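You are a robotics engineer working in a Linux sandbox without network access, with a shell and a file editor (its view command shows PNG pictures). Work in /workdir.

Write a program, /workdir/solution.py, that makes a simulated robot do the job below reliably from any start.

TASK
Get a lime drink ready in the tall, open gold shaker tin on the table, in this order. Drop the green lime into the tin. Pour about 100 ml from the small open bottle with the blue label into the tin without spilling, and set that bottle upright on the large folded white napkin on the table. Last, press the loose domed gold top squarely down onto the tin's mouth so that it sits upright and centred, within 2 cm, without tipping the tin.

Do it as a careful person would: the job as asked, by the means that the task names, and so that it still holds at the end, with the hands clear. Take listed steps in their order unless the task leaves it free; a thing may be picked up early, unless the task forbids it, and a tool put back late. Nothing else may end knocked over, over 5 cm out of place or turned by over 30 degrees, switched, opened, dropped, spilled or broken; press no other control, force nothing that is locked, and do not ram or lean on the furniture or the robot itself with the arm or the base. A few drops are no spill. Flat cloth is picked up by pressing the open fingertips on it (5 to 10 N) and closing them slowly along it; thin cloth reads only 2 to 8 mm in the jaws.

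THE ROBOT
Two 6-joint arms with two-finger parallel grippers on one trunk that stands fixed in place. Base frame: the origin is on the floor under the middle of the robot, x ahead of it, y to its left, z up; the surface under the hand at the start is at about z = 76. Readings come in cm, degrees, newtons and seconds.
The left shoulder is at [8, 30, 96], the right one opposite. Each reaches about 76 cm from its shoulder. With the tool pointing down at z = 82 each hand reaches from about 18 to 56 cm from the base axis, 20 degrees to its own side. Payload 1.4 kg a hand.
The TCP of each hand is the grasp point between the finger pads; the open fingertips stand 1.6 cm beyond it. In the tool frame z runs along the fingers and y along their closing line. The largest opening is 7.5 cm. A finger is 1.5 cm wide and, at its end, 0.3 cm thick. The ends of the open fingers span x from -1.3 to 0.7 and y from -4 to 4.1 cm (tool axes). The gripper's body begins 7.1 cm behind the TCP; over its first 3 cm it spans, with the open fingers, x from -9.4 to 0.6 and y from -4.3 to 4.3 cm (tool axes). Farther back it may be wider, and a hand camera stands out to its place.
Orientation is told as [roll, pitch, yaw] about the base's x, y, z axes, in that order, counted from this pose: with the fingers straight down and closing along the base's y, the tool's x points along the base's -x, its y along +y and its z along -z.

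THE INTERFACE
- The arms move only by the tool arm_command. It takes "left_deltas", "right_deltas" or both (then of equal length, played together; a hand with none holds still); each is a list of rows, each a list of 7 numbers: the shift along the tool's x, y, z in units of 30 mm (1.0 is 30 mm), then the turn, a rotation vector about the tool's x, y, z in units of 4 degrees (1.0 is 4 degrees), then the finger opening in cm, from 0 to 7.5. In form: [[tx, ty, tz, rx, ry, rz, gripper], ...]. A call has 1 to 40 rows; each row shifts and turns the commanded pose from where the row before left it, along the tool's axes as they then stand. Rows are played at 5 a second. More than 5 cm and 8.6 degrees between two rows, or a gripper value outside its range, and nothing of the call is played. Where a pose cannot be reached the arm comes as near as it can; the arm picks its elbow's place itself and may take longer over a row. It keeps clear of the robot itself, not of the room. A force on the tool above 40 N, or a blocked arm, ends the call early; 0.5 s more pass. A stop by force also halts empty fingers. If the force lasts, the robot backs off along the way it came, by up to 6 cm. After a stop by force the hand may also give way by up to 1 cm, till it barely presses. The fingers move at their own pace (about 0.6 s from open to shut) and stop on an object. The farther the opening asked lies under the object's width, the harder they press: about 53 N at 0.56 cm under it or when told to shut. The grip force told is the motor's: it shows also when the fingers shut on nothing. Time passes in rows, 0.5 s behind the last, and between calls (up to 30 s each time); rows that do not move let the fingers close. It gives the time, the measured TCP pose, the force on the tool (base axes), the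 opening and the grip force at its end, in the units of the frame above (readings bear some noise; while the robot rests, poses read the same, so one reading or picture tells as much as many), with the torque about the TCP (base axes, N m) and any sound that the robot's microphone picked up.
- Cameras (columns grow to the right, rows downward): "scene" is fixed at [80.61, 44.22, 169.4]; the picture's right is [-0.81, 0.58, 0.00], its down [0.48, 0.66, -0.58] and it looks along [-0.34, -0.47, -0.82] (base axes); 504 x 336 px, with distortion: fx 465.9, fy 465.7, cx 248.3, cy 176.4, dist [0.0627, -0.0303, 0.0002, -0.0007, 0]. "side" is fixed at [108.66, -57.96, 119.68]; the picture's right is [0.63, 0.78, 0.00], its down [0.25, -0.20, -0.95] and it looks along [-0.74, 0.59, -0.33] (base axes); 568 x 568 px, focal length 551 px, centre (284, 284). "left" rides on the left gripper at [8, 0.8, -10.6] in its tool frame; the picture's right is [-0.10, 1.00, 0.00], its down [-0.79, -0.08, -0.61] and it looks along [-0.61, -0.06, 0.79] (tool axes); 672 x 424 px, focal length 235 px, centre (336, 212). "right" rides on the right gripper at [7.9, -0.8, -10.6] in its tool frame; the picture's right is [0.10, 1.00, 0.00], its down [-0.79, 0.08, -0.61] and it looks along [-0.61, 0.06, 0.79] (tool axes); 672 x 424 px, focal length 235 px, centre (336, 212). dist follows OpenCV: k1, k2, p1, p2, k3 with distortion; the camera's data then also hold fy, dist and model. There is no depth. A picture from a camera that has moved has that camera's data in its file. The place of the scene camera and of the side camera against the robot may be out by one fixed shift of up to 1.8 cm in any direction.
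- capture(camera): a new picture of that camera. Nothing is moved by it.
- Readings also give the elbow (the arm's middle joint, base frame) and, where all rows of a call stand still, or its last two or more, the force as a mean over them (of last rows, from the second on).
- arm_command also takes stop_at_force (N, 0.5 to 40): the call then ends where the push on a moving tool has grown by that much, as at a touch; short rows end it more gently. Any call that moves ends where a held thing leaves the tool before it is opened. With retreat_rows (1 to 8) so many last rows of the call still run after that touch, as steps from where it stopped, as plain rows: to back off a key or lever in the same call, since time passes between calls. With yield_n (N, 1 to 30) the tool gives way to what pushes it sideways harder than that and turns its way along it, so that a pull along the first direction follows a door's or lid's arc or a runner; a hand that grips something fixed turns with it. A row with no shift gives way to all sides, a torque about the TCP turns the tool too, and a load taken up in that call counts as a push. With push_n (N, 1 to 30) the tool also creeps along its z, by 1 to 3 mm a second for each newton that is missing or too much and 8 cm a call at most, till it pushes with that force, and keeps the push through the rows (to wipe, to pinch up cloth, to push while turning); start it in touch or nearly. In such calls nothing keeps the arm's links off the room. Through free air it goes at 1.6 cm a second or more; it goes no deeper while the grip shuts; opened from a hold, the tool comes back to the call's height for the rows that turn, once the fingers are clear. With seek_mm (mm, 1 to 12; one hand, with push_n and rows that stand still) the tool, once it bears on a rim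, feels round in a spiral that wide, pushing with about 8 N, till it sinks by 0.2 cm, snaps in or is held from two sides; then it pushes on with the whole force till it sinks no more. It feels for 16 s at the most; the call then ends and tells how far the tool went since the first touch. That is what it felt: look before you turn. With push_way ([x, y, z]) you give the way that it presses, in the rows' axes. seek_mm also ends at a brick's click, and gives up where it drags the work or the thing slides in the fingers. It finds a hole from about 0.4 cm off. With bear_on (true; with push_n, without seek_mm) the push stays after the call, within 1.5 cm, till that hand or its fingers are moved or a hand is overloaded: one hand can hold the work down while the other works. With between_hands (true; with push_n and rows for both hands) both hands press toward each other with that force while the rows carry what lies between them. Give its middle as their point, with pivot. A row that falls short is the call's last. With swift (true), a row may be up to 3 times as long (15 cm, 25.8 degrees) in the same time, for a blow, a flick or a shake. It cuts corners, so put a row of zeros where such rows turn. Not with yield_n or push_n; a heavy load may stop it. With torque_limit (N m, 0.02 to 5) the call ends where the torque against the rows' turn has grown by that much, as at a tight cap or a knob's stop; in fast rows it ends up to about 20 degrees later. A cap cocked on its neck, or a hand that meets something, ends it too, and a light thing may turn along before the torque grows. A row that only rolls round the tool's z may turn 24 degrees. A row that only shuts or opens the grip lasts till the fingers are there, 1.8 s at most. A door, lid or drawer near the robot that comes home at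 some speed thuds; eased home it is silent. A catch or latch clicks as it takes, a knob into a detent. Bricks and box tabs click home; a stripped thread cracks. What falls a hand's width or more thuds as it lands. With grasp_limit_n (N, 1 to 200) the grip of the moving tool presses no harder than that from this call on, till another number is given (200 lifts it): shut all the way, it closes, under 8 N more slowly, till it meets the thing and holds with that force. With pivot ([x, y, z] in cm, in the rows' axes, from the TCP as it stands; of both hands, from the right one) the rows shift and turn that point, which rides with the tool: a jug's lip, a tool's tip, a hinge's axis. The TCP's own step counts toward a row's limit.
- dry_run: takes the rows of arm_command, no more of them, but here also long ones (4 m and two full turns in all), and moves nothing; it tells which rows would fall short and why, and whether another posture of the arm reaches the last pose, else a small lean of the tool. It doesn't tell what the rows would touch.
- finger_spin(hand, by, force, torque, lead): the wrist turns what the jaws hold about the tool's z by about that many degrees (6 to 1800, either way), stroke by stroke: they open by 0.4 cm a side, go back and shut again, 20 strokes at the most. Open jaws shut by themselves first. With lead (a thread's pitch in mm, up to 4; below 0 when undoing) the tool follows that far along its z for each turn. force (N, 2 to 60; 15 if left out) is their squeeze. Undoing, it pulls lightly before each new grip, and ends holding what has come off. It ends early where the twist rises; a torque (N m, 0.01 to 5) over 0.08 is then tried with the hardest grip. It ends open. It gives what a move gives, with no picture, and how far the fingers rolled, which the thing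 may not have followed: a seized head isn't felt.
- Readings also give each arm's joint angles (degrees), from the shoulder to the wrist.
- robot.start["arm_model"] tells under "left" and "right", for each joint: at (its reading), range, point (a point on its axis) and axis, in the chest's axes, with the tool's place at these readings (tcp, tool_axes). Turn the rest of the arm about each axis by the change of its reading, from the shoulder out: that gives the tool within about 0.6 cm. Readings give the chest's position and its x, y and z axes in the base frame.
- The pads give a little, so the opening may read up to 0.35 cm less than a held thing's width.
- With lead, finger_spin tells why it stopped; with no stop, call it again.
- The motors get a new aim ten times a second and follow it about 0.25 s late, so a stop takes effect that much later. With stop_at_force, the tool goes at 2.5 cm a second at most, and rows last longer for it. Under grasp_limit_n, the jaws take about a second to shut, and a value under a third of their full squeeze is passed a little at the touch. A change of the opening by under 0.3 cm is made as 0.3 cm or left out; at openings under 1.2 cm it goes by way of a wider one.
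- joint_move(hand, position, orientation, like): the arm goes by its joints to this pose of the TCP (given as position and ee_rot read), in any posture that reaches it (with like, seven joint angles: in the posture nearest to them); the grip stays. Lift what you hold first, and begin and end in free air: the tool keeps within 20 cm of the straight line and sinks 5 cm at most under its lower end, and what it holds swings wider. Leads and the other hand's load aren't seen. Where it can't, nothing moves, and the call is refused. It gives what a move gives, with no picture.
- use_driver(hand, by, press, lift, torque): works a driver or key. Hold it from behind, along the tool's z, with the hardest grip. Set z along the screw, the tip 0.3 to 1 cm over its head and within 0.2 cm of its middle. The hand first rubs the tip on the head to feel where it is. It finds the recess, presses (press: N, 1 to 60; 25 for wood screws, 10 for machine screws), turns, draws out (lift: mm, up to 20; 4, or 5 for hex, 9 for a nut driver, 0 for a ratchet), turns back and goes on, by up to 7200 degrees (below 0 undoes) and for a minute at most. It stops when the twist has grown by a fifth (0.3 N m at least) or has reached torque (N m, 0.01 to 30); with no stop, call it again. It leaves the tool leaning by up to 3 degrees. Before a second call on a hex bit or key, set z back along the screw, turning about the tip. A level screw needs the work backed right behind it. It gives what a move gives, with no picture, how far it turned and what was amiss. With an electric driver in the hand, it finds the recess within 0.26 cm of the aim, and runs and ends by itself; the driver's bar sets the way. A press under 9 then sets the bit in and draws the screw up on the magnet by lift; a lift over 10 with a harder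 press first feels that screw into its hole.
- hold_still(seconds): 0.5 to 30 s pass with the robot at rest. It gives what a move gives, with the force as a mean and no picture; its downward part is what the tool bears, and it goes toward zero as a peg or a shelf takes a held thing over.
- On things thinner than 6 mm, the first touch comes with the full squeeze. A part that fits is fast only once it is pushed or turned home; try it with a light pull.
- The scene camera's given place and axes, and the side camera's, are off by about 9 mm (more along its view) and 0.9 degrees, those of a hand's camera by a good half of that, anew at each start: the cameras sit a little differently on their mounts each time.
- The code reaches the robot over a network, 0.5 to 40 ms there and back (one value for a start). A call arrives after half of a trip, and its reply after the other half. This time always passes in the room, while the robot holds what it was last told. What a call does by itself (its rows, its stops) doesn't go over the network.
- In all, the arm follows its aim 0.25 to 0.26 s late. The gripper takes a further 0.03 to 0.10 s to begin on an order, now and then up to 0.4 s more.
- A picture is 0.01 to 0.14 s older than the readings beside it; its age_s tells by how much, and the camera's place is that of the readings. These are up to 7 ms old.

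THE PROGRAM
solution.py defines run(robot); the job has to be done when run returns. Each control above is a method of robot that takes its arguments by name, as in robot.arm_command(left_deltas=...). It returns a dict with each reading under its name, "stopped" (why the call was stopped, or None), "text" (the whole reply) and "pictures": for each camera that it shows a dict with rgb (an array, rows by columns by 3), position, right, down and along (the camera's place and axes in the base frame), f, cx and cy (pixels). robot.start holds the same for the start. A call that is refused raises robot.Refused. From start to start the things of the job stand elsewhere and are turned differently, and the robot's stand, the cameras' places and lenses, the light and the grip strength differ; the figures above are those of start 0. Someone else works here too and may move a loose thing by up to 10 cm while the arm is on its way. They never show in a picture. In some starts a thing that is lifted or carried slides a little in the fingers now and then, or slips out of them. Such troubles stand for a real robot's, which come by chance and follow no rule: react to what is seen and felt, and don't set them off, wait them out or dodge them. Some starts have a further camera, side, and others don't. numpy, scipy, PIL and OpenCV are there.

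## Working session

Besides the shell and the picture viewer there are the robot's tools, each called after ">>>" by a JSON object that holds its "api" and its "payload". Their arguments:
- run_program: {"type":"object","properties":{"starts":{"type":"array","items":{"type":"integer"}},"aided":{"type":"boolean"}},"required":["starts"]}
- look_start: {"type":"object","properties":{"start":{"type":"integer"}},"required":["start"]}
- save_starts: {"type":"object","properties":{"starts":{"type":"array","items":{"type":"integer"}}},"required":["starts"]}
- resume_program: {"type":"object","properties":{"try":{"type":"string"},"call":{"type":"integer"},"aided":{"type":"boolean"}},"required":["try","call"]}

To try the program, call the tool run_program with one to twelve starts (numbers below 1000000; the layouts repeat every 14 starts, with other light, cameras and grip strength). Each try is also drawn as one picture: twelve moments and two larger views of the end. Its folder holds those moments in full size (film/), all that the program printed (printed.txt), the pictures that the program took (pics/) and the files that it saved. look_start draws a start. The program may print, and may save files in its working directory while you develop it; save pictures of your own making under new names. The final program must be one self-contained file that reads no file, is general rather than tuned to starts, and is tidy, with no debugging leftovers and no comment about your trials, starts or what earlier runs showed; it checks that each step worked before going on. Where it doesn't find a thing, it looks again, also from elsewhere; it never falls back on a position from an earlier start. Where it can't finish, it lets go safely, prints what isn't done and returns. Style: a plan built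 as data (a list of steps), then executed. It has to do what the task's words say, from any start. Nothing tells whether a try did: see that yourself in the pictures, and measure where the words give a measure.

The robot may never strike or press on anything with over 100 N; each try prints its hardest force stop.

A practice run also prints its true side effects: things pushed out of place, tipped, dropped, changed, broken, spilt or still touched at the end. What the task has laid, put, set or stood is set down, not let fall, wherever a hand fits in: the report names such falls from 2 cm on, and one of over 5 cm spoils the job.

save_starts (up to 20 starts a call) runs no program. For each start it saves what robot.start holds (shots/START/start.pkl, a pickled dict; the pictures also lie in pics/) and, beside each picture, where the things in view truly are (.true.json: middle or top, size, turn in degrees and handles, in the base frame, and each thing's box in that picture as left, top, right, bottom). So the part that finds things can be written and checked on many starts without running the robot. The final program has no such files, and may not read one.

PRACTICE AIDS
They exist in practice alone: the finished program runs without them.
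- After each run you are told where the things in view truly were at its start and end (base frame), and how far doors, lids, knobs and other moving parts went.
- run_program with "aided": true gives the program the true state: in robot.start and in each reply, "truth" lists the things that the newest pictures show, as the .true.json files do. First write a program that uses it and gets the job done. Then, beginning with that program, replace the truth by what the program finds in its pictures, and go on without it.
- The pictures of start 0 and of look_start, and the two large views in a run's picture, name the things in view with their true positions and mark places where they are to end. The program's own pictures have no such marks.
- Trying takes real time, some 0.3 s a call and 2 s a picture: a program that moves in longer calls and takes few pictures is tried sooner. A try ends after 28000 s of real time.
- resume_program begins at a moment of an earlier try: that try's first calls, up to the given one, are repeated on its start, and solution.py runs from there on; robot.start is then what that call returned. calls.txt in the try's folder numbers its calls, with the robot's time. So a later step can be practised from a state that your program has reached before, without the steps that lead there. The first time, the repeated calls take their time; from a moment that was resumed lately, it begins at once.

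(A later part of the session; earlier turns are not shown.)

```bash
cd /workdir && ls -la src dev tools && wc -l src/*.py && cat src/a_head.py src/b_arm.py
```

```text
dev:
total 208
drwxr-xr-x  2 agent agent 4096 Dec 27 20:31 .
drwxr-xr-x 11 agent agent 4096 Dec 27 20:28 ..
-rw-r--r--  1 agent agent 1192 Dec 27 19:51 crops.py
-rw-r--r--  1 agent agent 3560 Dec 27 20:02 dbg.py
-rw-r--r--  1 agent agent 1216 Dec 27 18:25 exp1.py
-rw-r--r--  1 agent agent 3365 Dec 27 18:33 exp2.py
-rw-r--r--  1 agent agent  925 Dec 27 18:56 exp3.py
-rw-r--r--  1 agent agent 2016 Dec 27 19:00 exp4.py
-rw-r--r--  1 agent agent 1366 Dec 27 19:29 exp5.py
-rw-r--r--  1 agent agent  866 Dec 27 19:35 exp6.py
-rw-r--r--  1 agent agent  405 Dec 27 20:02 exp7.py
-rw-r--r--  1 agent agent  504 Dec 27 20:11 exp8.py
-rw-r--r--  1 agent agent 4356 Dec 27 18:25 lib0.py
-rw-r--r--  1 agent agent  268 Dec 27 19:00 off.py
-rw-r--r--  1 agent agent  759 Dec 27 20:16 plot.py
-rw-r--r--  1 agent agent 4544 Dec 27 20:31 sim.py
-rw-r--r--  1 agent agent  921 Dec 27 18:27 t1.py
-rw-r--r--  1 agent agent  908 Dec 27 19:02 t10.py
-rw-r--r--  1 agent agent 1091 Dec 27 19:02 t11.py
-rw-r--r--  1 agent agent 1622 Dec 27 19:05 t12.py
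-rw-r--r--  1 agent agent  577 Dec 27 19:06 t13.py
-rw-r--r--  1 agent agent 2340 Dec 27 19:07 t14.py
-rw-r--r--  1 agent agent 1144 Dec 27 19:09 t15.py
-rw-r--r--  1 agent agent 1649 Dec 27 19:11 t16.py
-rw-r--r--  1 agent agent  971 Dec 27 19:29 t17.py
-rw-r--r--  1 agent agent 2059 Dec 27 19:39 t18.py
-rw-r--r--  1 agent agent  474 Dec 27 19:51 t19.py
-rw-r--r--  1 agent agent 1479 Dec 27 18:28 t2.py
-rw-r--r--  1 agent agent 1287 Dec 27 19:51 t20.py
-rw-r--r--  1 agent agent  778 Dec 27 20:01 t21.py
-rw-r--r--  1 agent agent 1177 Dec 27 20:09 t22.py
-rw-r--r--  1 agent agent 1826 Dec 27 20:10 t23.py
-rw-r--r--  1 agent agent 1278 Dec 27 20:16 t24.py
-rw-r--r--  1 agent agent 1658 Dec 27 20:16 t25.py
-rw-r--r--  1 agent agent  662 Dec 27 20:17 t26.py
-rw-r--r--  1 agent agent  706 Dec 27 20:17 t27.py
-rw-r--r--  1 agent agent 1646 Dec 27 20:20 t28.py
-rw-r--r--  1 agent agent  454 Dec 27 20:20 t29.py
-rw-r--r--  1 agent agent 2284 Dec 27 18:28 t3.py
-rw-r--r--  1 agent agent 2104 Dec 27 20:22 t30.py
-rw-r--r--  1 agent agent 1915 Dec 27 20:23 t31.py
-rw-r--r--  1 agent agent  956 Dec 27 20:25 t32.py
-rw-r--r--  1 agent agent  868 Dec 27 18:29 t4.py
-rw-r--r--  1 agent agent 1004 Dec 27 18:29 t5.py
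-rw-r--r--  1 agent agent 2315 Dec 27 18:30 t6.py
-rw-r--r--  1 agent agent 1551 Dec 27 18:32 t7.py
-rw-r--r--  1 agent agent 1514 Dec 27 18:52 t8.py
-rw-r--r--  1 agent agent  875 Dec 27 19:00 t9.py
-rw-r--r--  1 agent agent 6382 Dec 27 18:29 vis0.py

src:
total 104
drwxr-xr-x  2 agent agent  4096 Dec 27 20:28 .
drwxr-xr-x 11 agent agent  4096 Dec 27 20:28 ..
-rw-r--r--  1 agent agent  3732 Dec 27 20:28 a_head.py
-rw-r--r--  1 agent agent  8149 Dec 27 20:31 b_arm.py
-rw-r--r--  1 agent agent  4181 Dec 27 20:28 c_things.py
-rw-r--r--  1 agent agent 15609 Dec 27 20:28 d_vision.py
-rw-r--r--  1 agent agent  8101 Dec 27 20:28 e_scene.py
-rw-r--r--  1 agent agent  3004 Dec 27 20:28 e_soda.py
-rw-r--r--  1 agent agent  9653 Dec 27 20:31 f_motion.py
-rw-r--r--  1 agent agent 16940 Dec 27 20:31 g_skills.py
-rw-r--r--  1 agent agent 13527 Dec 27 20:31 h_job.py

tools:
total 24
drwxr-xr-x  2 agent agent 4096 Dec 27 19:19 .
drwxr-xr-x 11 agent agent 4096 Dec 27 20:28 ..
-rw-r--r--  1 agent agent  800 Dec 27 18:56 build.py
-rw-r--r--  1 agent agent  833 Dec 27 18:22 common.py
-rw-r--r--  1 agent agent  783 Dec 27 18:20 montage.py
-rw-r--r--  1 agent agent  457 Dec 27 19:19 v.py
  112 src/a_head.py
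  147 src/b_arm.py
   75 src/c_things.py
  259 src/d_vision.py
  157 src/e_scene.py
   54 src/e_soda.py
  184 src/f_motion.py
  332 src/g_skills.py
  303 src/h_job.py
 1623 total
"""Get a lime drink ready: lime into the tin, 100 ml of soda after it, bottle onto the napkin, top onto the tin.

Things are found by fitting their known shapes to the pictures.  The same fits correct the arms' joint
offsets and the cameras' mounts, so that every move is planned in true coordinates.  The soda's level is
read from the pictures, and the bottle is tilted to the angle at which it keeps just 100 ml less.
Lengths are in cm, angles in degrees unless noted, poses are 4 x 4 matrices.
"""
import itertools
from collections.abc import Callable
from contextlib import suppress
from dataclasses import dataclass
from functools import lru_cache

import cv2
import numpy as np
from scipy.linalg import block_diag
from scipy.ndimage import uniform_filter1d
from scipy.spatial.distance import cdist
from scipy.spatial.transform import Rotation
import pickle, time  #DBG

TABLE_Z = 76.0
X, Y, Z = np.eye(3)


class Trouble(Exception):
    """A step did not work; it may be tried again."""


# ---------------------------------------------------------------------------------------------- geometry

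def pose(turn=None, place=(0, 0, 0)):
    matrix = np.eye(4)
    if turn is not None:
        matrix[:3, :3] = turn
    matrix[:3, 3] = place
    return matrix


def turned(vector):
    """Rotation matrix of a rotation vector in degrees."""
    return cv2.Rodrigues(np.radians(np.asarray(vector, float)))[0]


def turn_of(matrix):
    """Rotation vector in degrees of a rotation matrix or a pose."""
    return Rotation.from_matrix(matrix[..., :3, :3]).as_rotvec(degrees=True)


def nudge(change, about=np.zeros(3)):
    """The motion that turns by change[:3] about a point and then shifts by change[3:]."""
    turn = turned(change[:3])
    return pose(turn, about - turn @ about + change[3:])


def change_between(start, end):
    """The turn and shift, in the axes of one pose, that lead to another."""
    step = np.linalg.inv(start) @ end
    return np.r_[turn_of(step), step[:3, 3]]


def turning(axes, about, frame):
    """How a frame turns and shifts, in its own axes, per degree about each of these axes."""
    return np.c_[axes @ frame[:3, :3], np.radians(np.cross(axes, frame[:3, 3] - about)) @ frame[:3, :3]]


def nudging(pivot, frame):
    """How a frame turns and shifts, in its own axes, per unit of a nudge in the axes of another."""
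    axes = pivot[:3, :3].T
    return np.vstack([turning(axes, pivot[:3, 3], frame), np.c_[np.zeros((3, 3)), axes @ frame[:3, :3]]])


def moved(matrix, points):
    return np.asarray(points) @ matrix[:3, :3].T + matrix[:3, 3]


def shifted(matrix, by):
    return pose(place=by) @ matrix


def unit(vectors):
    return vectors / (np.linalg.norm(vectors, axis=-1, keepdims=True) + 1e-12)


def heading(vector):
    return np.degrees(np.arctan2(vector[1], vector[0]))


def level(azimuth):
    """The level unit vector with this heading."""
    return turned(Z * azimuth) @ X


def lean_of(matrix):
    """Angle between a thing's axis and the vertical."""
    return np.degrees(np.arccos(np.clip(matrix[2, 2], -1, 1)))


def aimed(azimuth, dip, roll=0.0):
    """Tool axes with the fingers pointing along a heading and so far below the horizon."""
    return turned(Z * azimuth) @ turned(Y * (90 + dip)) @ turned(Z * roll)


def line(start, end, spacing=1.5):
    """Poses on the straight way from one pose to another, without the first."""
    turn = turn_of(start[:3, :3].T @ end[:3, :3])
    shift = end[:3, 3] - start[:3, 3]
    count = int(max(np.linalg.norm(shift) / spacing, np.linalg.norm(turn) / (3 * spacing))) + 1
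    return np.array([pose(start[:3, :3] @ turned(turn * k), start[:3, 3] + shift * k)
                     for k in np.arange(1, count + 1) / count])


# ---------------------------------------------------------------------------------------------- the arms

FULL_OPENING = 7.5
FINGERTIPS = np.array([0.0, 0.0, 1.6])
JOINT_STIFFNESS = np.array([80.0, 80.0, 80.0, 10.0, 10.0, 10.0])      # N m per radian
HOME = np.array([20.0, 0.0, 80.0, 85.0, 0.0, 0.0])
# Likely size of an arm's errors: six joint offsets, its foot's tilt and shift, its camera's turn and shift.
ARM_DOUBT = np.array([0.6, 0.5, 0.6, 3.0, 2.0, 2.0] + [0.2, 0.2, 0.01] + [0.35] * 3 + [0.4] * 3 + [0.5] * 3)


def camera_pose(picture):
    u, _, v = np.linalg.svd(np.array([picture["right"], picture["down"], picture["along"]], float).T)
    return pose(u @ v, picture["position"])


def read_pose(reading, hand):
    turn = Rotation.from_euler("xyz", reading[hand + "_ee_rot"], degrees=True).as_matrix()
    return pose(turn @ aimed(0, 90), reading[hand + "_position"])


class Arm:
    """One arm's geometry, the errors found in it, and what it holds.

    Joint values are base swing, shoulder, elbow, wrist pitch, wrist yaw and roll, as the motors read them.
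    """

    def __init__(self, hand, start):
        model = start["arm_model"][hand]
        points = np.array(model["point"]) + start["chest position"]
        foot, shoulder, elbow, wrist = points[[0, 1, 3, 4]]
        tool = read_pose(start, hand)
        self.hand = hand
        self.inward = -np.sign(foot[1])
        self.foot = np.array([foot[0], foot[1], shoulder[2]])
        self.shoulder = np.linalg.norm((shoulder - foot)[:2])
        self.upper, self.fore = np.linalg.norm(elbow - shoulder), np.linalg.norm(wrist - elbow)
        bend = np.degrees(np.arccos(unit(elbow - shoulder) @ unit(wrist - elbow)))
        self.crook = model["at"][3] - bend
        self.link = 7.4
        self.tcp = np.array([4.42, 0.0, 16.6])
        ranges = np.array(model["range"])[[1, 3, 4, 5, 6]] - np.array([0, 0, 0, 90, 0])[:, None]
        self.limits = np.vstack([[-100, 100], ranges])
        self.limits[2, 0] = self.crook + 10
        self.rated_mount = np.linalg.inv(tool) @ camera_pose(start["pictures"][hand])
        self.rest = self.inverse(tool)
        self.home = HOME * [self.inward, 1, 1, 1, 1, 1]
        self.set_errors(np.zeros(len(ARM_DOUBT)))
        self.command = tool                 # the pose that the motors were last told
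        self.target = self.rest             # the joint values that this was meant to give
        self.joints = self.rest             # the joint values last read
        self.trim = np.zeros(6)             # what is added to a target against friction and sag
        self.load = np.zeros(3)             # the force that the tool is expected to bear ...
        self.load_point = np.zeros(3)       # ... at this point of the tool
        self.grip = self.opening = FULL_OPENING
        self.held = None
        self.dropped = False                # whether that was felt to leave the fingers
        self.tint = None                    # the table's colour in this arm's camera

    def chain(self, joints):
        """Tool poses, joint axes and points on the axes of an arm without errors."""
        swing, shoulder, elbow, pitch, yaw, roll = np.radians(np.moveaxis(joints, -1, 0))[..., None]
        out = np.cos(swing) * X + np.sin(swing) * Y
        across = np.cos(swing) * Y - np.sin(swing) * X

        def leaning(angle):
            return np.sin(angle) * out + np.cos(angle) * Z

        at_shoulder = self.foot + self.shoulder * out
        at_elbow = at_shoulder + self.upper * leaning(shoulder)
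        at_pitch = at_elbow + self.fore * leaning(shoulder + elbow - np.radians(self.crook))
        ahead, under = leaning(shoulder + elbow + pitch), leaning(shoulder + elbow + pitch + np.pi / 2)
        at_yaw = at_pitch + self.link * ahead
        along = np.cos(yaw) * ahead + np.sin(yaw) * across
        side = np.cos(yaw) * across - np.sin(yaw) * ahead
        tool = np.zeros(out.shape[:-1] + (4, 4))
        tool[..., :3, :3] = np.stack([np.cos(roll) * under + np.sin(roll) * side,
                                      np.cos(roll) * side - np.sin(roll) * under, along], -1)
        tool[..., :3, 3] = at_yaw + tool[..., :3, :3] @ self.tcp
        tool[..., 3, 3] = 1
        axes = np.stack([Z + 0 * out, across, across, across, -under, along], -2)
        points = np.stack([self.foot + 0 * out, at_shoulder, at_elbow, at_pitch, at_yaw, at_yaw], -2)
        return tool, axes, points

    def inverse(self, tool):
        """Joint values for tool poses of an arm without errors; NaN out of reach."""
        def dot(a, b):
            return (a * b).sum(-1)

        along = tool[..., :3, 2]
        at_yaw = tool[..., :3, 3] - tool[..., :3, :3] @ self.tcp - self.foot
        out = unit(at_yaw * [1, 1, 0])
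        across = np.cross(Z, out)
        ahead = unit(along - dot(along, across)[..., None] * across)
        wrist = at_yaw - self.link * ahead - self.shoulder * out
        cosine = (dot(wrist, wrist) - self.upper ** 2 - self.fore ** 2) / (2 * self.upper * self.fore)
        bend = np.arccos(np.where(np.abs(cosine) <= 1, cosine, np.nan))
        shoulder = (np.arctan2(dot(wrist, out), wrist[..., 2])
                    - np.arctan2(self.fore * np.sin(bend), self.upper + self.fore * np.cos(bend)))
        elbow = bend + np.radians(self.crook)
        pitch = (np.arctan2(dot(ahead, out), ahead[..., 2]) - shoulder - elbow + np.pi) % (2 * np.pi) - np.pi
        under = np.cross(across, ahead)
        roll = np.arctan2(dot(tool[..., :3, 0], np.cross(along, under)), dot(tool[..., :3, 0], under))
        return np.degrees(np.stack([np.arctan2(out[..., 1], out[..., 0]), shoulder, elbow, pitch,
                                    np.arcsin(np.clip(dot(along, across), -1, 1)), roll], -1))

    def set_errors(self, errors):
        """The joint offsets are counted so that they turn the tool at its rest pose without shifting it."""
        self.errors = errors
        drift = (self.chain(self.rest + errors[:6])[0] - self.chain(self.rest)[0])[:3, 3]
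        self.stand = shifted(nudge(errors[6:12], self.foot), -drift)
        self.mount = nudge(errors[12:], FINGERTIPS) @ self.rated_mount

    def tool(self, joints=None):
        """Where the tool truly is at these joint values, by default at the present ones."""
        return self.stand @ self.chain((self.joints if joints is None else joints) + self.errors[:6])[0]

    def solve(self, tool):
        """The joint values at which the tool truly has these poses."""
        return self.inverse(np.linalg.inv(self.stand) @ tool) - self.errors[:6]

    def slopes(self, frame):
        """How a frame that rides with the camera would move with each of the errors."""
        tool, axes, points = self.chain(self.joints + self.errors[:6])
        rest, rest_axes, rest_points = self.chain(self.rest + self.errors[:6])
        drift = np.radians(np.cross(rest_axes, rest[:3, 3] - rest_points)) @ frame[:3, :3]
        return np.vstack([turning(axes, moved(self.stand, points), frame) - np.c_[np.zeros((6, 3)), drift],
                          nudging(pose(place=self.foot), frame),
                          nudging(self.stand @ tool @ pose(place=FINGERTIPS), frame)])

    def sag(self, joints):
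        """How far the soft joints give way under the expected load."""
        tool, axes, points = self.chain(joints)
        lever = (tool[..., :3, :3] @ self.load_point + tool[..., :3, 3])[..., None, :] - points
        return np.degrees((np.cross(lever, self.load) * axes).sum(-1) / 100 / JOINT_STIFFNESS)

    def slack(self, joints):
        """The least room that any joint has left to its limit; very low out of reach."""
        room = np.minimum(joints - self.limits[:, 0], self.limits[:, 1] - joints).min(-1)
        return np.nan_to_num(room, nan=-90.0)

    def looking(self, eye, spot, roll=0.0):
        """The tool pose that has the camera at a place, and a spot in the free part of its picture."""
        sight = np.asarray(spot, float) - eye
        turn = aimed(heading(sight), np.degrees(np.arcsin(-unit(sight)[2]))) @ turned(Z * roll) @ turned(Y * 20)
        return pose(turn, eye - turn @ self.mount[:3, 3])
```

```bash
cd /workdir && cat src/c_things.py src/d_vision.py
```

```text
# ---------------------------------------------------------------------------------------------- the things

def lathed(*profile):
    """Points on the rings (radius, height) of a turned body."""
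    around = np.exp(2j * np.pi * np.arange(48) / 48)
    return np.vstack([np.c_[r * around.real, r * around.imag, np.full(48, z)] for r, z in profile])


@dataclass(frozen=True, eq=False)
class Shape:
    """A kind of thing, standing on the origin."""
    parts: tuple            # clouds of points whose convex hulls make it up
    drums: tuple            # (radius, height) of upright cylinders that enclose it
    twist: float = 0.0      # how well, if at all, its outline shows how it is turned about its axis
    rings: tuple = ()       # for glass, (radius, height, faintness) of the lines that show within its outline

    @property
    def height(self):
        return max(part[:, 2].max() for part in self.parts)


LABEL = (2.4, 7.4)          # heights of the edges of the bottle's label, which goes half way round
BALL = lathed(*[(np.sin(a), 1 - np.cos(a)) for a in np.linspace(0.05, np.pi - 0.05, 17)])
SHAPES = {
    "tin": Shape((lathed((2.95, 0), (3.06, 0.15), (3.08, 0.8), (4.17, 14.1), (4.13, 14.2)),),
                 ((4.2, 14.2),)),
    "top": Shape((lathed((4.0, 0), (4.0, 0.9)),
                  lathed((4.24, 0.9), (4.26, 1.1), (4.08, 2.2), (3.76, 3.25), (3.15, 4.35), (2.5, 5.15), (2.0, 5.7)),
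                  lathed((2.25, 5.7), (2.25, 8.65), (2.05, 9.0), (1.2, 9.26), (0.1, 9.33))),
                 ((4.3, 3.3), (3.5, 5.0), (2.3, 9.3))),
    "lime": Shape((BALL * [2.9, 2.4, 2.3],), ((2.9, 4.6),), twist=15.0),
    "bottle": Shape((lathed((2.68, 0.1), (2.68, 9.6), (2.35, 10.7), (1.45, 12.8)), lathed((1.18, 12.8), (1.18, 16.2))),
                    ((2.7, 11.5), (1.6, 16.2)),
                    rings=((1.15, 16.25, 2), (1.15, 13.1, 2), (2.7, LABEL[1], 3), (2.7, LABEL[0], 4), (2.6, 0.8, 3))),
    "napkin": Shape((np.array(list(itertools.product((-8.2, 8.2), (-8.2, 8.2), (0, 0.4)))),), (), twist=1.0),
}


@dataclass(eq=False)
class Thing:
    """A thing for as long as it stays in one place: in the base frame, or in the tool frame of its holder."""
    kind: str
    place: np.ndarray
    holder: Arm = None
    lost: bool = False      # it was last known here, but has to be looked for

    def pose(self):
        return self.holder.tool() @ self.place if self.holder else self.place


def gripper_balls(opening):
    """Balls (x, y, z, radius) in the tool frame that fill the hand and its camera."""
    finger = [(-0.3, -0.1, 0.8, 0.9), (-0.7, 0.0, -1.3, 1.4), (-1.0, 0.4, -3.7, 1.7), (-3.7, 0.2, -4.2, 1.8),
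              (-0.3, 1.5, -6.0, 1.3), (-3.0, 0.8, -6.2, 1.8), (-5.6, 0.3, -6.2, 1.8), (-8.2, 0.0, -6.0, 1.8)]
    fingers = [(x, side * (opening / 2 + y), z, r) for side in (-1, 1) for x, y, z, r in finger]
    plate = [(x, y, -8.4, 1.8) for x in (-1.0, -4.4, -7.8) for y in (-2.7, 0, 2.7)]
    motors = [(-4.4, 0, z, 3.2) for z in (-11, -14, -17)]
    camera = [(1.0, 0, -13.0, 1.5), (4.5, 0, -12.5, 1.6), (8.8, 0, -11.7, 2.1)]
    return np.array(fingers + plate + motors + camera)


def arm_balls(arm, joints, opening=None, bare=False):
    """Middles and radii of balls that fill an arm from its elbow on, and unless bare what it holds."""
    balls = gripper_balls(arm.opening if opening is None else opening)
    if arm.held and not bare:
        fill = [(0, 0, z, r) for r, height in SHAPES[arm.held.kind].drums
                for z in np.linspace(min(r, height / 2), max(height - r, height / 2), 4)]
        balls = np.vstack([balls, np.c_[moved(arm.held.place, np.array(fill)[:, :3]), np.array(fill)[:, 3]]])
    tool, axes, points = arm.chain(joints + arm.errors[:6])
    hand = balls[:, :3] @ np.swapaxes(tool[..., :3, :3], -1, -2) + tool[..., None, :3, 3]
    elbow, pitch, yaw = (points[..., k, :] for k in (2, 3, 4))
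    links = [elbow + (pitch - elbow) * k for k in np.linspace(0, 1, 6)]
    links += [yaw + axes[..., 4, :] * 6.5, (pitch + yaw) / 2 + axes[..., 4, :] * 5]
    middles = np.concatenate([hand, np.stack(links, -2)], -2)
    return moved(arm.stand, middles), np.r_[balls[:, 3], np.full(len(links), 4.0)]
# ---------------------------------------------------------------------------------------------- seeing

WORK_AREA = ((24.0, 88.0), (-48.0, 48.0))
GLASS_RANGE = 50.0      # from farther off the bottle's lines are too fine to go by
FAINT_EDGE = 0.012      # change of log colour per pixel that half counts as an edge
EDGE_DOUBT = 0.3        # pixels by which blur may move a whole outline in or out


def sample(image, pixels):
    """Values of a picture between its pixels."""
    flat = pixels.reshape(-1, 2).astype(np.float32)
    padded = np.resize(flat, (len(flat) // 512 + 1, 512, 2))
    values = cv2.remap(image, padded, None, cv2.INTER_LINEAR, borderMode=cv2.BORDER_REPLICATE)
    return values.reshape(-1, *image.shape[2:])[:len(flat)].reshape(pixels.shape[:-1] + image.shape[2:])


def ramp(values, low, high):
    return np.clip((values - low) / (high - low), 0, 1)


@dataclass
class Sighting:
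    """What one picture tells of a thing's pose: a quadratic cost around the pose that was fitted."""
    kind: str
    seen: np.ndarray        # in the camera's frame
    curvature: np.ndarray
    slope: np.ndarray
    support: float          # the share of the outline that the picture bears out
    match: float            # the same, of that part of the outline which nothing hides


class View:
    """A picture of a hand's camera, and the search for known shapes in it."""

    def __init__(self, picture, arm, arms):
        self.camera = arm.tool() @ arm.mount
        self.focus, self.centre = picture["f"], np.array([picture["cx"], picture["cy"]]) - 0.5
        self.colour = cv2.GaussianBlur(picture["rgb"].astype(np.float32), (0, 0), 0.7)
        self.size = np.array(self.colour.shape[1::-1])
        self.arm_depth = self.depth_of_arms(arms)
        self.depth = self.arm_depth
        logs = np.log(self.colour + 8)
        if arm.tint is None:
            arm.tint = self.table_tint(logs)
        red, green, blue = np.moveaxis(logs - arm.tint, -1, 0)
        warm, greenish = (red + green) / 2 - blue, cv2.GaussianBlur(green - red, (0, 0), 0.8)
        plain = 1 - ramp(warm, 0.2, 0.4)
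        gold = (1 - plain) * ramp(greenish, 0.08, 0.0)
        self.cue = {"tin": gold, "top": gold, "lime": (1 - plain) * ramp(greenish, 0.02, 0.1),
                    "napkin": 2.5 * green + 2 * plain * warm, "bottle": 14 * plain * greenish.clip(0, 0.12),
                    "label": blue - red, "soda": cv2.GaussianBlur(green - 0.39 * red - 0.61 * blue, (0, 0), 0.6)}
        layers = np.dstack([(red + green + blue) / 3, 2 * (red - green), 1.2 * (blue - green)]).astype(np.float32)
        across, down = (cv2.Sobel(layers, -1, *way, scale=1 / 8) for way in ((1, 0), (0, 1)))
        grain = np.dstack([(across ** 2 - down ** 2).sum(2), (2 * across * down).sum(2)])
        self.grain = [cv2.GaussianBlur(grain, (0, 0), blur) for blur in (0.6, 1.0, 1.5)]

    def depth_of_arms(self, arms):
        """For a coarse grid of pixels, how far off an arm blocks the view."""
        grid = np.stack(np.meshgrid(*[np.arange(2, size, 4) for size in self.size]), -1)
        rays = unit(np.dstack([(grid - self.centre) / self.focus, np.ones(grid.shape[:2])])).astype(np.float32)
        depth = np.full(grid.shape[:2], np.inf, np.float32)
        for arm in arms:
            middles, radii = arm_balls(arm, arm.joints, bare=True)
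            for middle, radius in zip(moved(np.linalg.inv(self.camera), middles), radii):
                distance = np.linalg.norm(middle)
                if distance > radius + 3.5:
                    depth[(rays @ middle > np.sqrt(distance ** 2 - radius ** 2)) & (depth > distance)] = distance
        return depth

    def table_tint(self, logs):
        """The table's colour in this camera, by which all colours are judged."""
        spots = np.array(list(itertools.product(range(35, 70), range(-35, 35), [TABLE_Z])))
        spots = moved(np.linalg.inv(self.camera), spots)
        return np.median(sample(logs, self.pixels(spots[self.shows(spots)])), 0)

    def pixels(self, points):
        return points[..., :2] / np.maximum(points[..., 2:], 0.1) * self.focus + self.centre

    def shows(self, points):
        """Whether points in the camera's frame are in the picture with nothing known before them."""
        pixels = self.pixels(points)
        cells = np.clip(pixels, 0, self.size - 1).astype(int) // 4
        inside = ((pixels > 4) & (pixels < self.size - 5)).all(-1) & (points[..., 2] > 1)
        return inside & (np.linalg.norm(points, axis=-1) < self.depth[cells[..., 1], cells[..., 0]])

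    def hide_behind(self, things, kind):
        """Take account of the things that may cover one of this kind, or blend with it."""
        self.depth = self.arm_depth.copy()
        for thing in things:
            seen = np.linalg.inv(self.camera) @ thing.pose()
            alike = self.cue[thing.kind] is self.cue[kind]
            if thing.kind in (kind, "napkin"):
                continue
            cover = np.zeros(self.depth.shape, np.uint8)
            for part in SHAPES[thing.kind].parts:
                points = moved(seen, part)
                pixels = self.pixels(points[points[:, 2] > 1]).clip(-2000, 2000)
                if len(pixels) > 2:
                    cv2.fillConvexPoly(cover, cv2.convexHull((pixels / 4).astype(np.int32)), 1)
            distance = 0 if alike else np.linalg.norm(moved(seen, Z * SHAPES[thing.kind].height / 2))
            covered = cv2.dilate(cover, np.ones((3, 3))) > 0
            self.depth[covered] = np.minimum(self.depth[covered], distance)

    def outline(self, parts, seen, count=100):
        """Points of a shape that lie on its outline in the picture, and the outward directions there."""
        hulls = []
        for part in parts:
            points = moved(seen, part)
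            part, points = part[points[:, 2] > 1], points[points[:, 2] > 1]
            if len(part) > 2:
                ring = cv2.convexHull(self.pixels(points).astype(np.float32), returnPoints=False)[:, 0]
                hulls.append((part[ring], self.pixels(points[ring])))
        sides = [np.roll(corners, -1, 0) - corners for _, corners in hulls]
        outward = [unit(side[:, ::-1] * [1, -1]) for side in sides]
        steps = [np.linalg.norm(np.roll(corners, -1, 0) - corners, axis=1) + 1e-9 for corners, _ in hulls]
        spacing = sum(step.sum() for step in steps) / count
        found = [np.zeros((0, 5))]
        for number, (corners, _) in enumerate(hulls):
            ends = np.r_[0, np.cumsum(steps[number])]
            along = np.arange(spacing / 2, ends[-1], spacing)
            side = np.searchsorted(ends, along) - 1
            share = ((along - ends[side]) / steps[number][side])[:, None]
            points = corners[side] * (1 - share) + np.roll(corners, -1, 0)[side] * share
            beyond = self.pixels(moved(seen, points)) + 1.5 * outward[number][side]
            free = np.ones(len(points), bool)
            for (_, polygon), normals in zip(hulls, outward):
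                free &= (beyond @ normals.T - (polygon * normals).sum(1)).max(1) > 1.0
            found.append(np.c_[points, outward[number][side]][free])
        found = np.vstack(found)
        return found[:, :3], found[:, 3:]

    def lines(self, kind, seen):
        """The outline of a thing, and the rings that show through glass."""
        found = [self.outline(SHAPES[kind].parts, seen)]
        for radius, height, faintness in SHAPES[kind].rings:
            points = lathed((radius, height))[::faintness]
            along = self.pixels(moved(seen, points + 0.01 * np.cross(Z, points))) - self.pixels(moved(seen, points))
            found.append((points, unit(along[:, ::-1] * [1, -1])))
        return [np.vstack(part) for part in zip(*found)]

    def line_evidence(self, pixels, normals, blur=0):
        """From -1 to 1: whether there are lines or edges of any colour across these directions."""
        grain = sample(self.grain[blur], pixels)
        x, y = normals[..., 0], normals[..., 1]
        return (grain[..., 0] * (x * x - y * y) + grain[..., 1] * 2 * x * y) / (
            np.hypot(grain[..., 0], grain[..., 1]) + FAINT_EDGE ** 2)

    def sweep(self, kind, seen, spread):
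        """The pose within a spread at which a glass thing's lines agree best with the picture."""
        draws = np.random.default_rng(0).standard_normal((2000, 6)) @ np.linalg.cholesky(spread).T
        cost = np.linalg.inv(spread)
        best = np.zeros((1, 6))
        for width, blur, count in ((1.0, 2, 2000), (0.25, 1, 1000), (0.1, 0, 600)):
            points, normals = self.lines(kind, seen @ nudge(best[0]))
            changes = np.resize(best, (count, 6)) + width * draws[:count] * np.linspace(0.1, 1.2, count)[:, None]
            turns = Rotation.from_rotvec(changes[:, :3], degrees=True).as_matrix()
            placed = moved(seen, points @ np.swapaxes(turns, 1, 2) + changes[:, None, 3:])
            shown = self.shows(placed)
            evidence = (self.line_evidence(self.pixels(placed), normals, blur) * shown).sum(1)
            oddness = (changes @ cost * changes).sum(1)
            scores = evidence / (shown.sum(1) + 0.2 * len(points)) - 0.002 * oddness - 0.02 * np.minimum(oddness / 2, 1)
            best = changes[np.argsort(-scores)[:count // 100]]
        return seen @ nudge(best[0])

    def shows_label(self, seen):
        """Whether some stretch of the bottle's wall is blue where the label should be."""
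        points = moved(seen, lathed(*[(2.6, height) for height in np.linspace(LABEL[0] + 0.6, LABEL[1] - 0.6, 5)]))
        shown = self.shows(points)
        blue = shown * ramp(sample(self.cue["label"], self.pixels(points)), 0.05, 0.18)
        blue, shown = (uniform_filter1d(values.reshape(5, -1).mean(0), 20, mode="wrap") for values in (blue, shown))
        return (blue / (shown + 0.05)).max() > 0.3

    def contrast(self, kind, points, normals, margin):
        """For sets of outline points: how much more the inside looks like the thing than the outside does."""
        pixels, step = self.pixels(points), normals * (margin * self.focus / np.maximum(points[..., 2:], 5))
        cue, shown = self.cue[kind], self.shows(points)
        rise = np.clip(sample(cue, pixels - step) - sample(cue, pixels + step), -1, 1)
        return (rise * shown).sum(-1) / (shown.sum(-1) + 0.25 * shown.shape[-1] + 1e-9)

    def search(self, kind, area):
        """The likeliest places for a thing on a stretch of the table, the best first."""
        shape, from_base = SHAPES[kind], np.linalg.inv(self.camera)
        parts = shape.parts[:1] if kind == "bottle" else shape.parts
        offsets = np.array(list(itertools.product(np.arange(-3.6, 4, 0.8), np.arange(-3.6, 4, 0.8), [0])))
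        turns = {"napkin": range(0, 90, 10), "lime": range(0, 180, 45)}.get(kind, [0])
        found = []
        for x, y in itertools.product(*[np.arange(low + 4, high, 8) for low, high in area]):
            middle = moved(from_base, [x, y, TABLE_Z + shape.height / 2])
            if middle[2] < 5 or (np.abs(self.pixels(middle) - self.centre) > 0.6 * self.size).any():
                continue
            for turn in turns:
                place = pose(turned(Z * turn), (x, y, TABLE_Z))
                points, normals = self.outline(parts, from_base @ place, 48)
                points = moved(from_base @ place, points) + (offsets @ from_base[:3, :3].T)[:, None]
                scores = self.contrast(kind, points, normals, 1.2 if kind == "napkin" else 0.7)
                found.append((scores.max(), shifted(place, offsets[scores.argmax()])))
        best = []
        for score, place in sorted(found, key=lambda entry: -entry[0]):
            if score > 0.2 and all(np.linalg.norm(place[:3, 3] - other[:3, 3]) > 4 for other in best):
                best.append(place)
        return best[:3]

    def edges(self, kind, pixels, normals, reach):
        """How far along each normal the thing's edge lies, and whether there is one."""
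        steps = np.arange(-reach - 2, reach + 2.1, 0.5)
        if SHAPES[kind].rings:
            evidence = self.line_evidence(pixels[:, None] + normals[:, None] * steps[:, None], normals[:, None]).clip(0)
            weights = evidence ** 4 * np.exp(-0.5 * (steps / reach) ** 2) + 1e-9
            return weights @ steps / weights.sum(1), evidence[:, np.abs(steps) < 1].max(1) > 0.4
        cue = sample(self.cue[kind], pixels[:, None] + normals[:, None] * steps[:, None])
        fall, steps = cue[:, :-6] - cue[:, 6:], steps[3:-3]
        best = (fall.clip(None, 1.2) * np.exp(-0.4 * (steps / reach) ** 2)).argmax(1)
        offsets = steps[best]
        for _ in range(2):
            across = offsets[:, None] + np.arange(-3, 3.1, 0.25)
            colours = sample(self.colour, pixels[:, None] + normals[:, None] * across[..., None])
            colours = colours - colours[:, -5:-2].mean(1, keepdims=True)
            inside = colours[:, 2:5].mean(1, keepdims=True)
            share = (colours * inside).sum(-1) / ((inside ** 2).sum(-1) + 1e-6)
            offsets = offsets + share[:, 4:-4].clip(0, 1).sum(1) * 0.25 - 2.125
        return offsets, fall[np.arange(len(best)), best] > 0.25

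    def fit(self, kind, start, spread):
        """Fit a shape to the picture, from a pose in the base frame with so much spread (a covariance)."""
        first = seen = np.linalg.inv(self.camera) @ start
        reaches = (14, 10, 7, 5, 3, 2, 2)
        if SHAPES[kind].rings:
            seen, reaches = self.sweep(kind, seen, spread), (2, 2, 2)
        for reach in reaches:
            points, normals = self.lines(kind, seen)
            placed = moved(seen, points)
            shown = self.shows(placed)
            if shown.sum() < 0.25 * len(points) + 1:
                return None
            points, normals, placed = points[shown], normals[shown], placed[shown]
            offsets, found = self.edges(kind, self.pixels(placed), normals, reach)
            rise = np.c_[normals, -(normals * placed[:, :2]).sum(1) / placed[:, 2]] * self.focus / placed[:, 2:]
            rise = rise @ seen[:3, :3]
            slopes = np.c_[np.radians(np.cross(points, rise)), rise, np.ones(len(points))]
            noise, change = max(0.4, reach / 5), np.zeros(7)
            prior = np.linalg.inv(block_diag(spread, EDGE_DOUBT ** 2))
            drift = np.r_[change_between(first, seen), 0]
            for scale in (reach, 2 * noise, 1.5 * noise):
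                misses = offsets - slopes @ change
                weights = 0.15 * found / noise ** 2 / (1 + (misses / scale) ** 2) ** 2
                curvature, slope = slopes.T * weights @ slopes, -slopes.T @ (weights * offsets)
                change = np.linalg.solve(curvature + prior, -slope - prior @ drift)
            last, seen = seen, seen @ nudge(change[:6])
        fitting = (found & (np.abs(offsets - slopes @ change) < max(1.0, 0.09 * self.focus / placed[:, 2].mean()))).sum()
        flaws = np.diag(np.r_[0.2, 0.2, SHAPES[kind].twist, 0.02, 0.02, 0.02, EDGE_DOUBT] ** 2)
        if SHAPES[kind].rings:
            if np.linalg.norm(moved(last, 8 * Z)) > GLASS_RANGE or not self.shows_label(last):
                return None
            fitting = 1.45 * self.line_evidence(self.pixels(placed), normals).sum()
            away = last[:3, 3] @ last[:3, :3]
            flaws[3:6, 3:6] += np.outer(away, away) * 0.03 ** 2 + np.eye(3) * 0.08 ** 2
        soften = np.linalg.inv(np.eye(7) + curvature @ flaws)
        return Sighting(kind, last, (soften @ curvature)[:6, :6], (soften @ slope)[:6],
                        fitting / len(shown), fitting / shown.sum())
```

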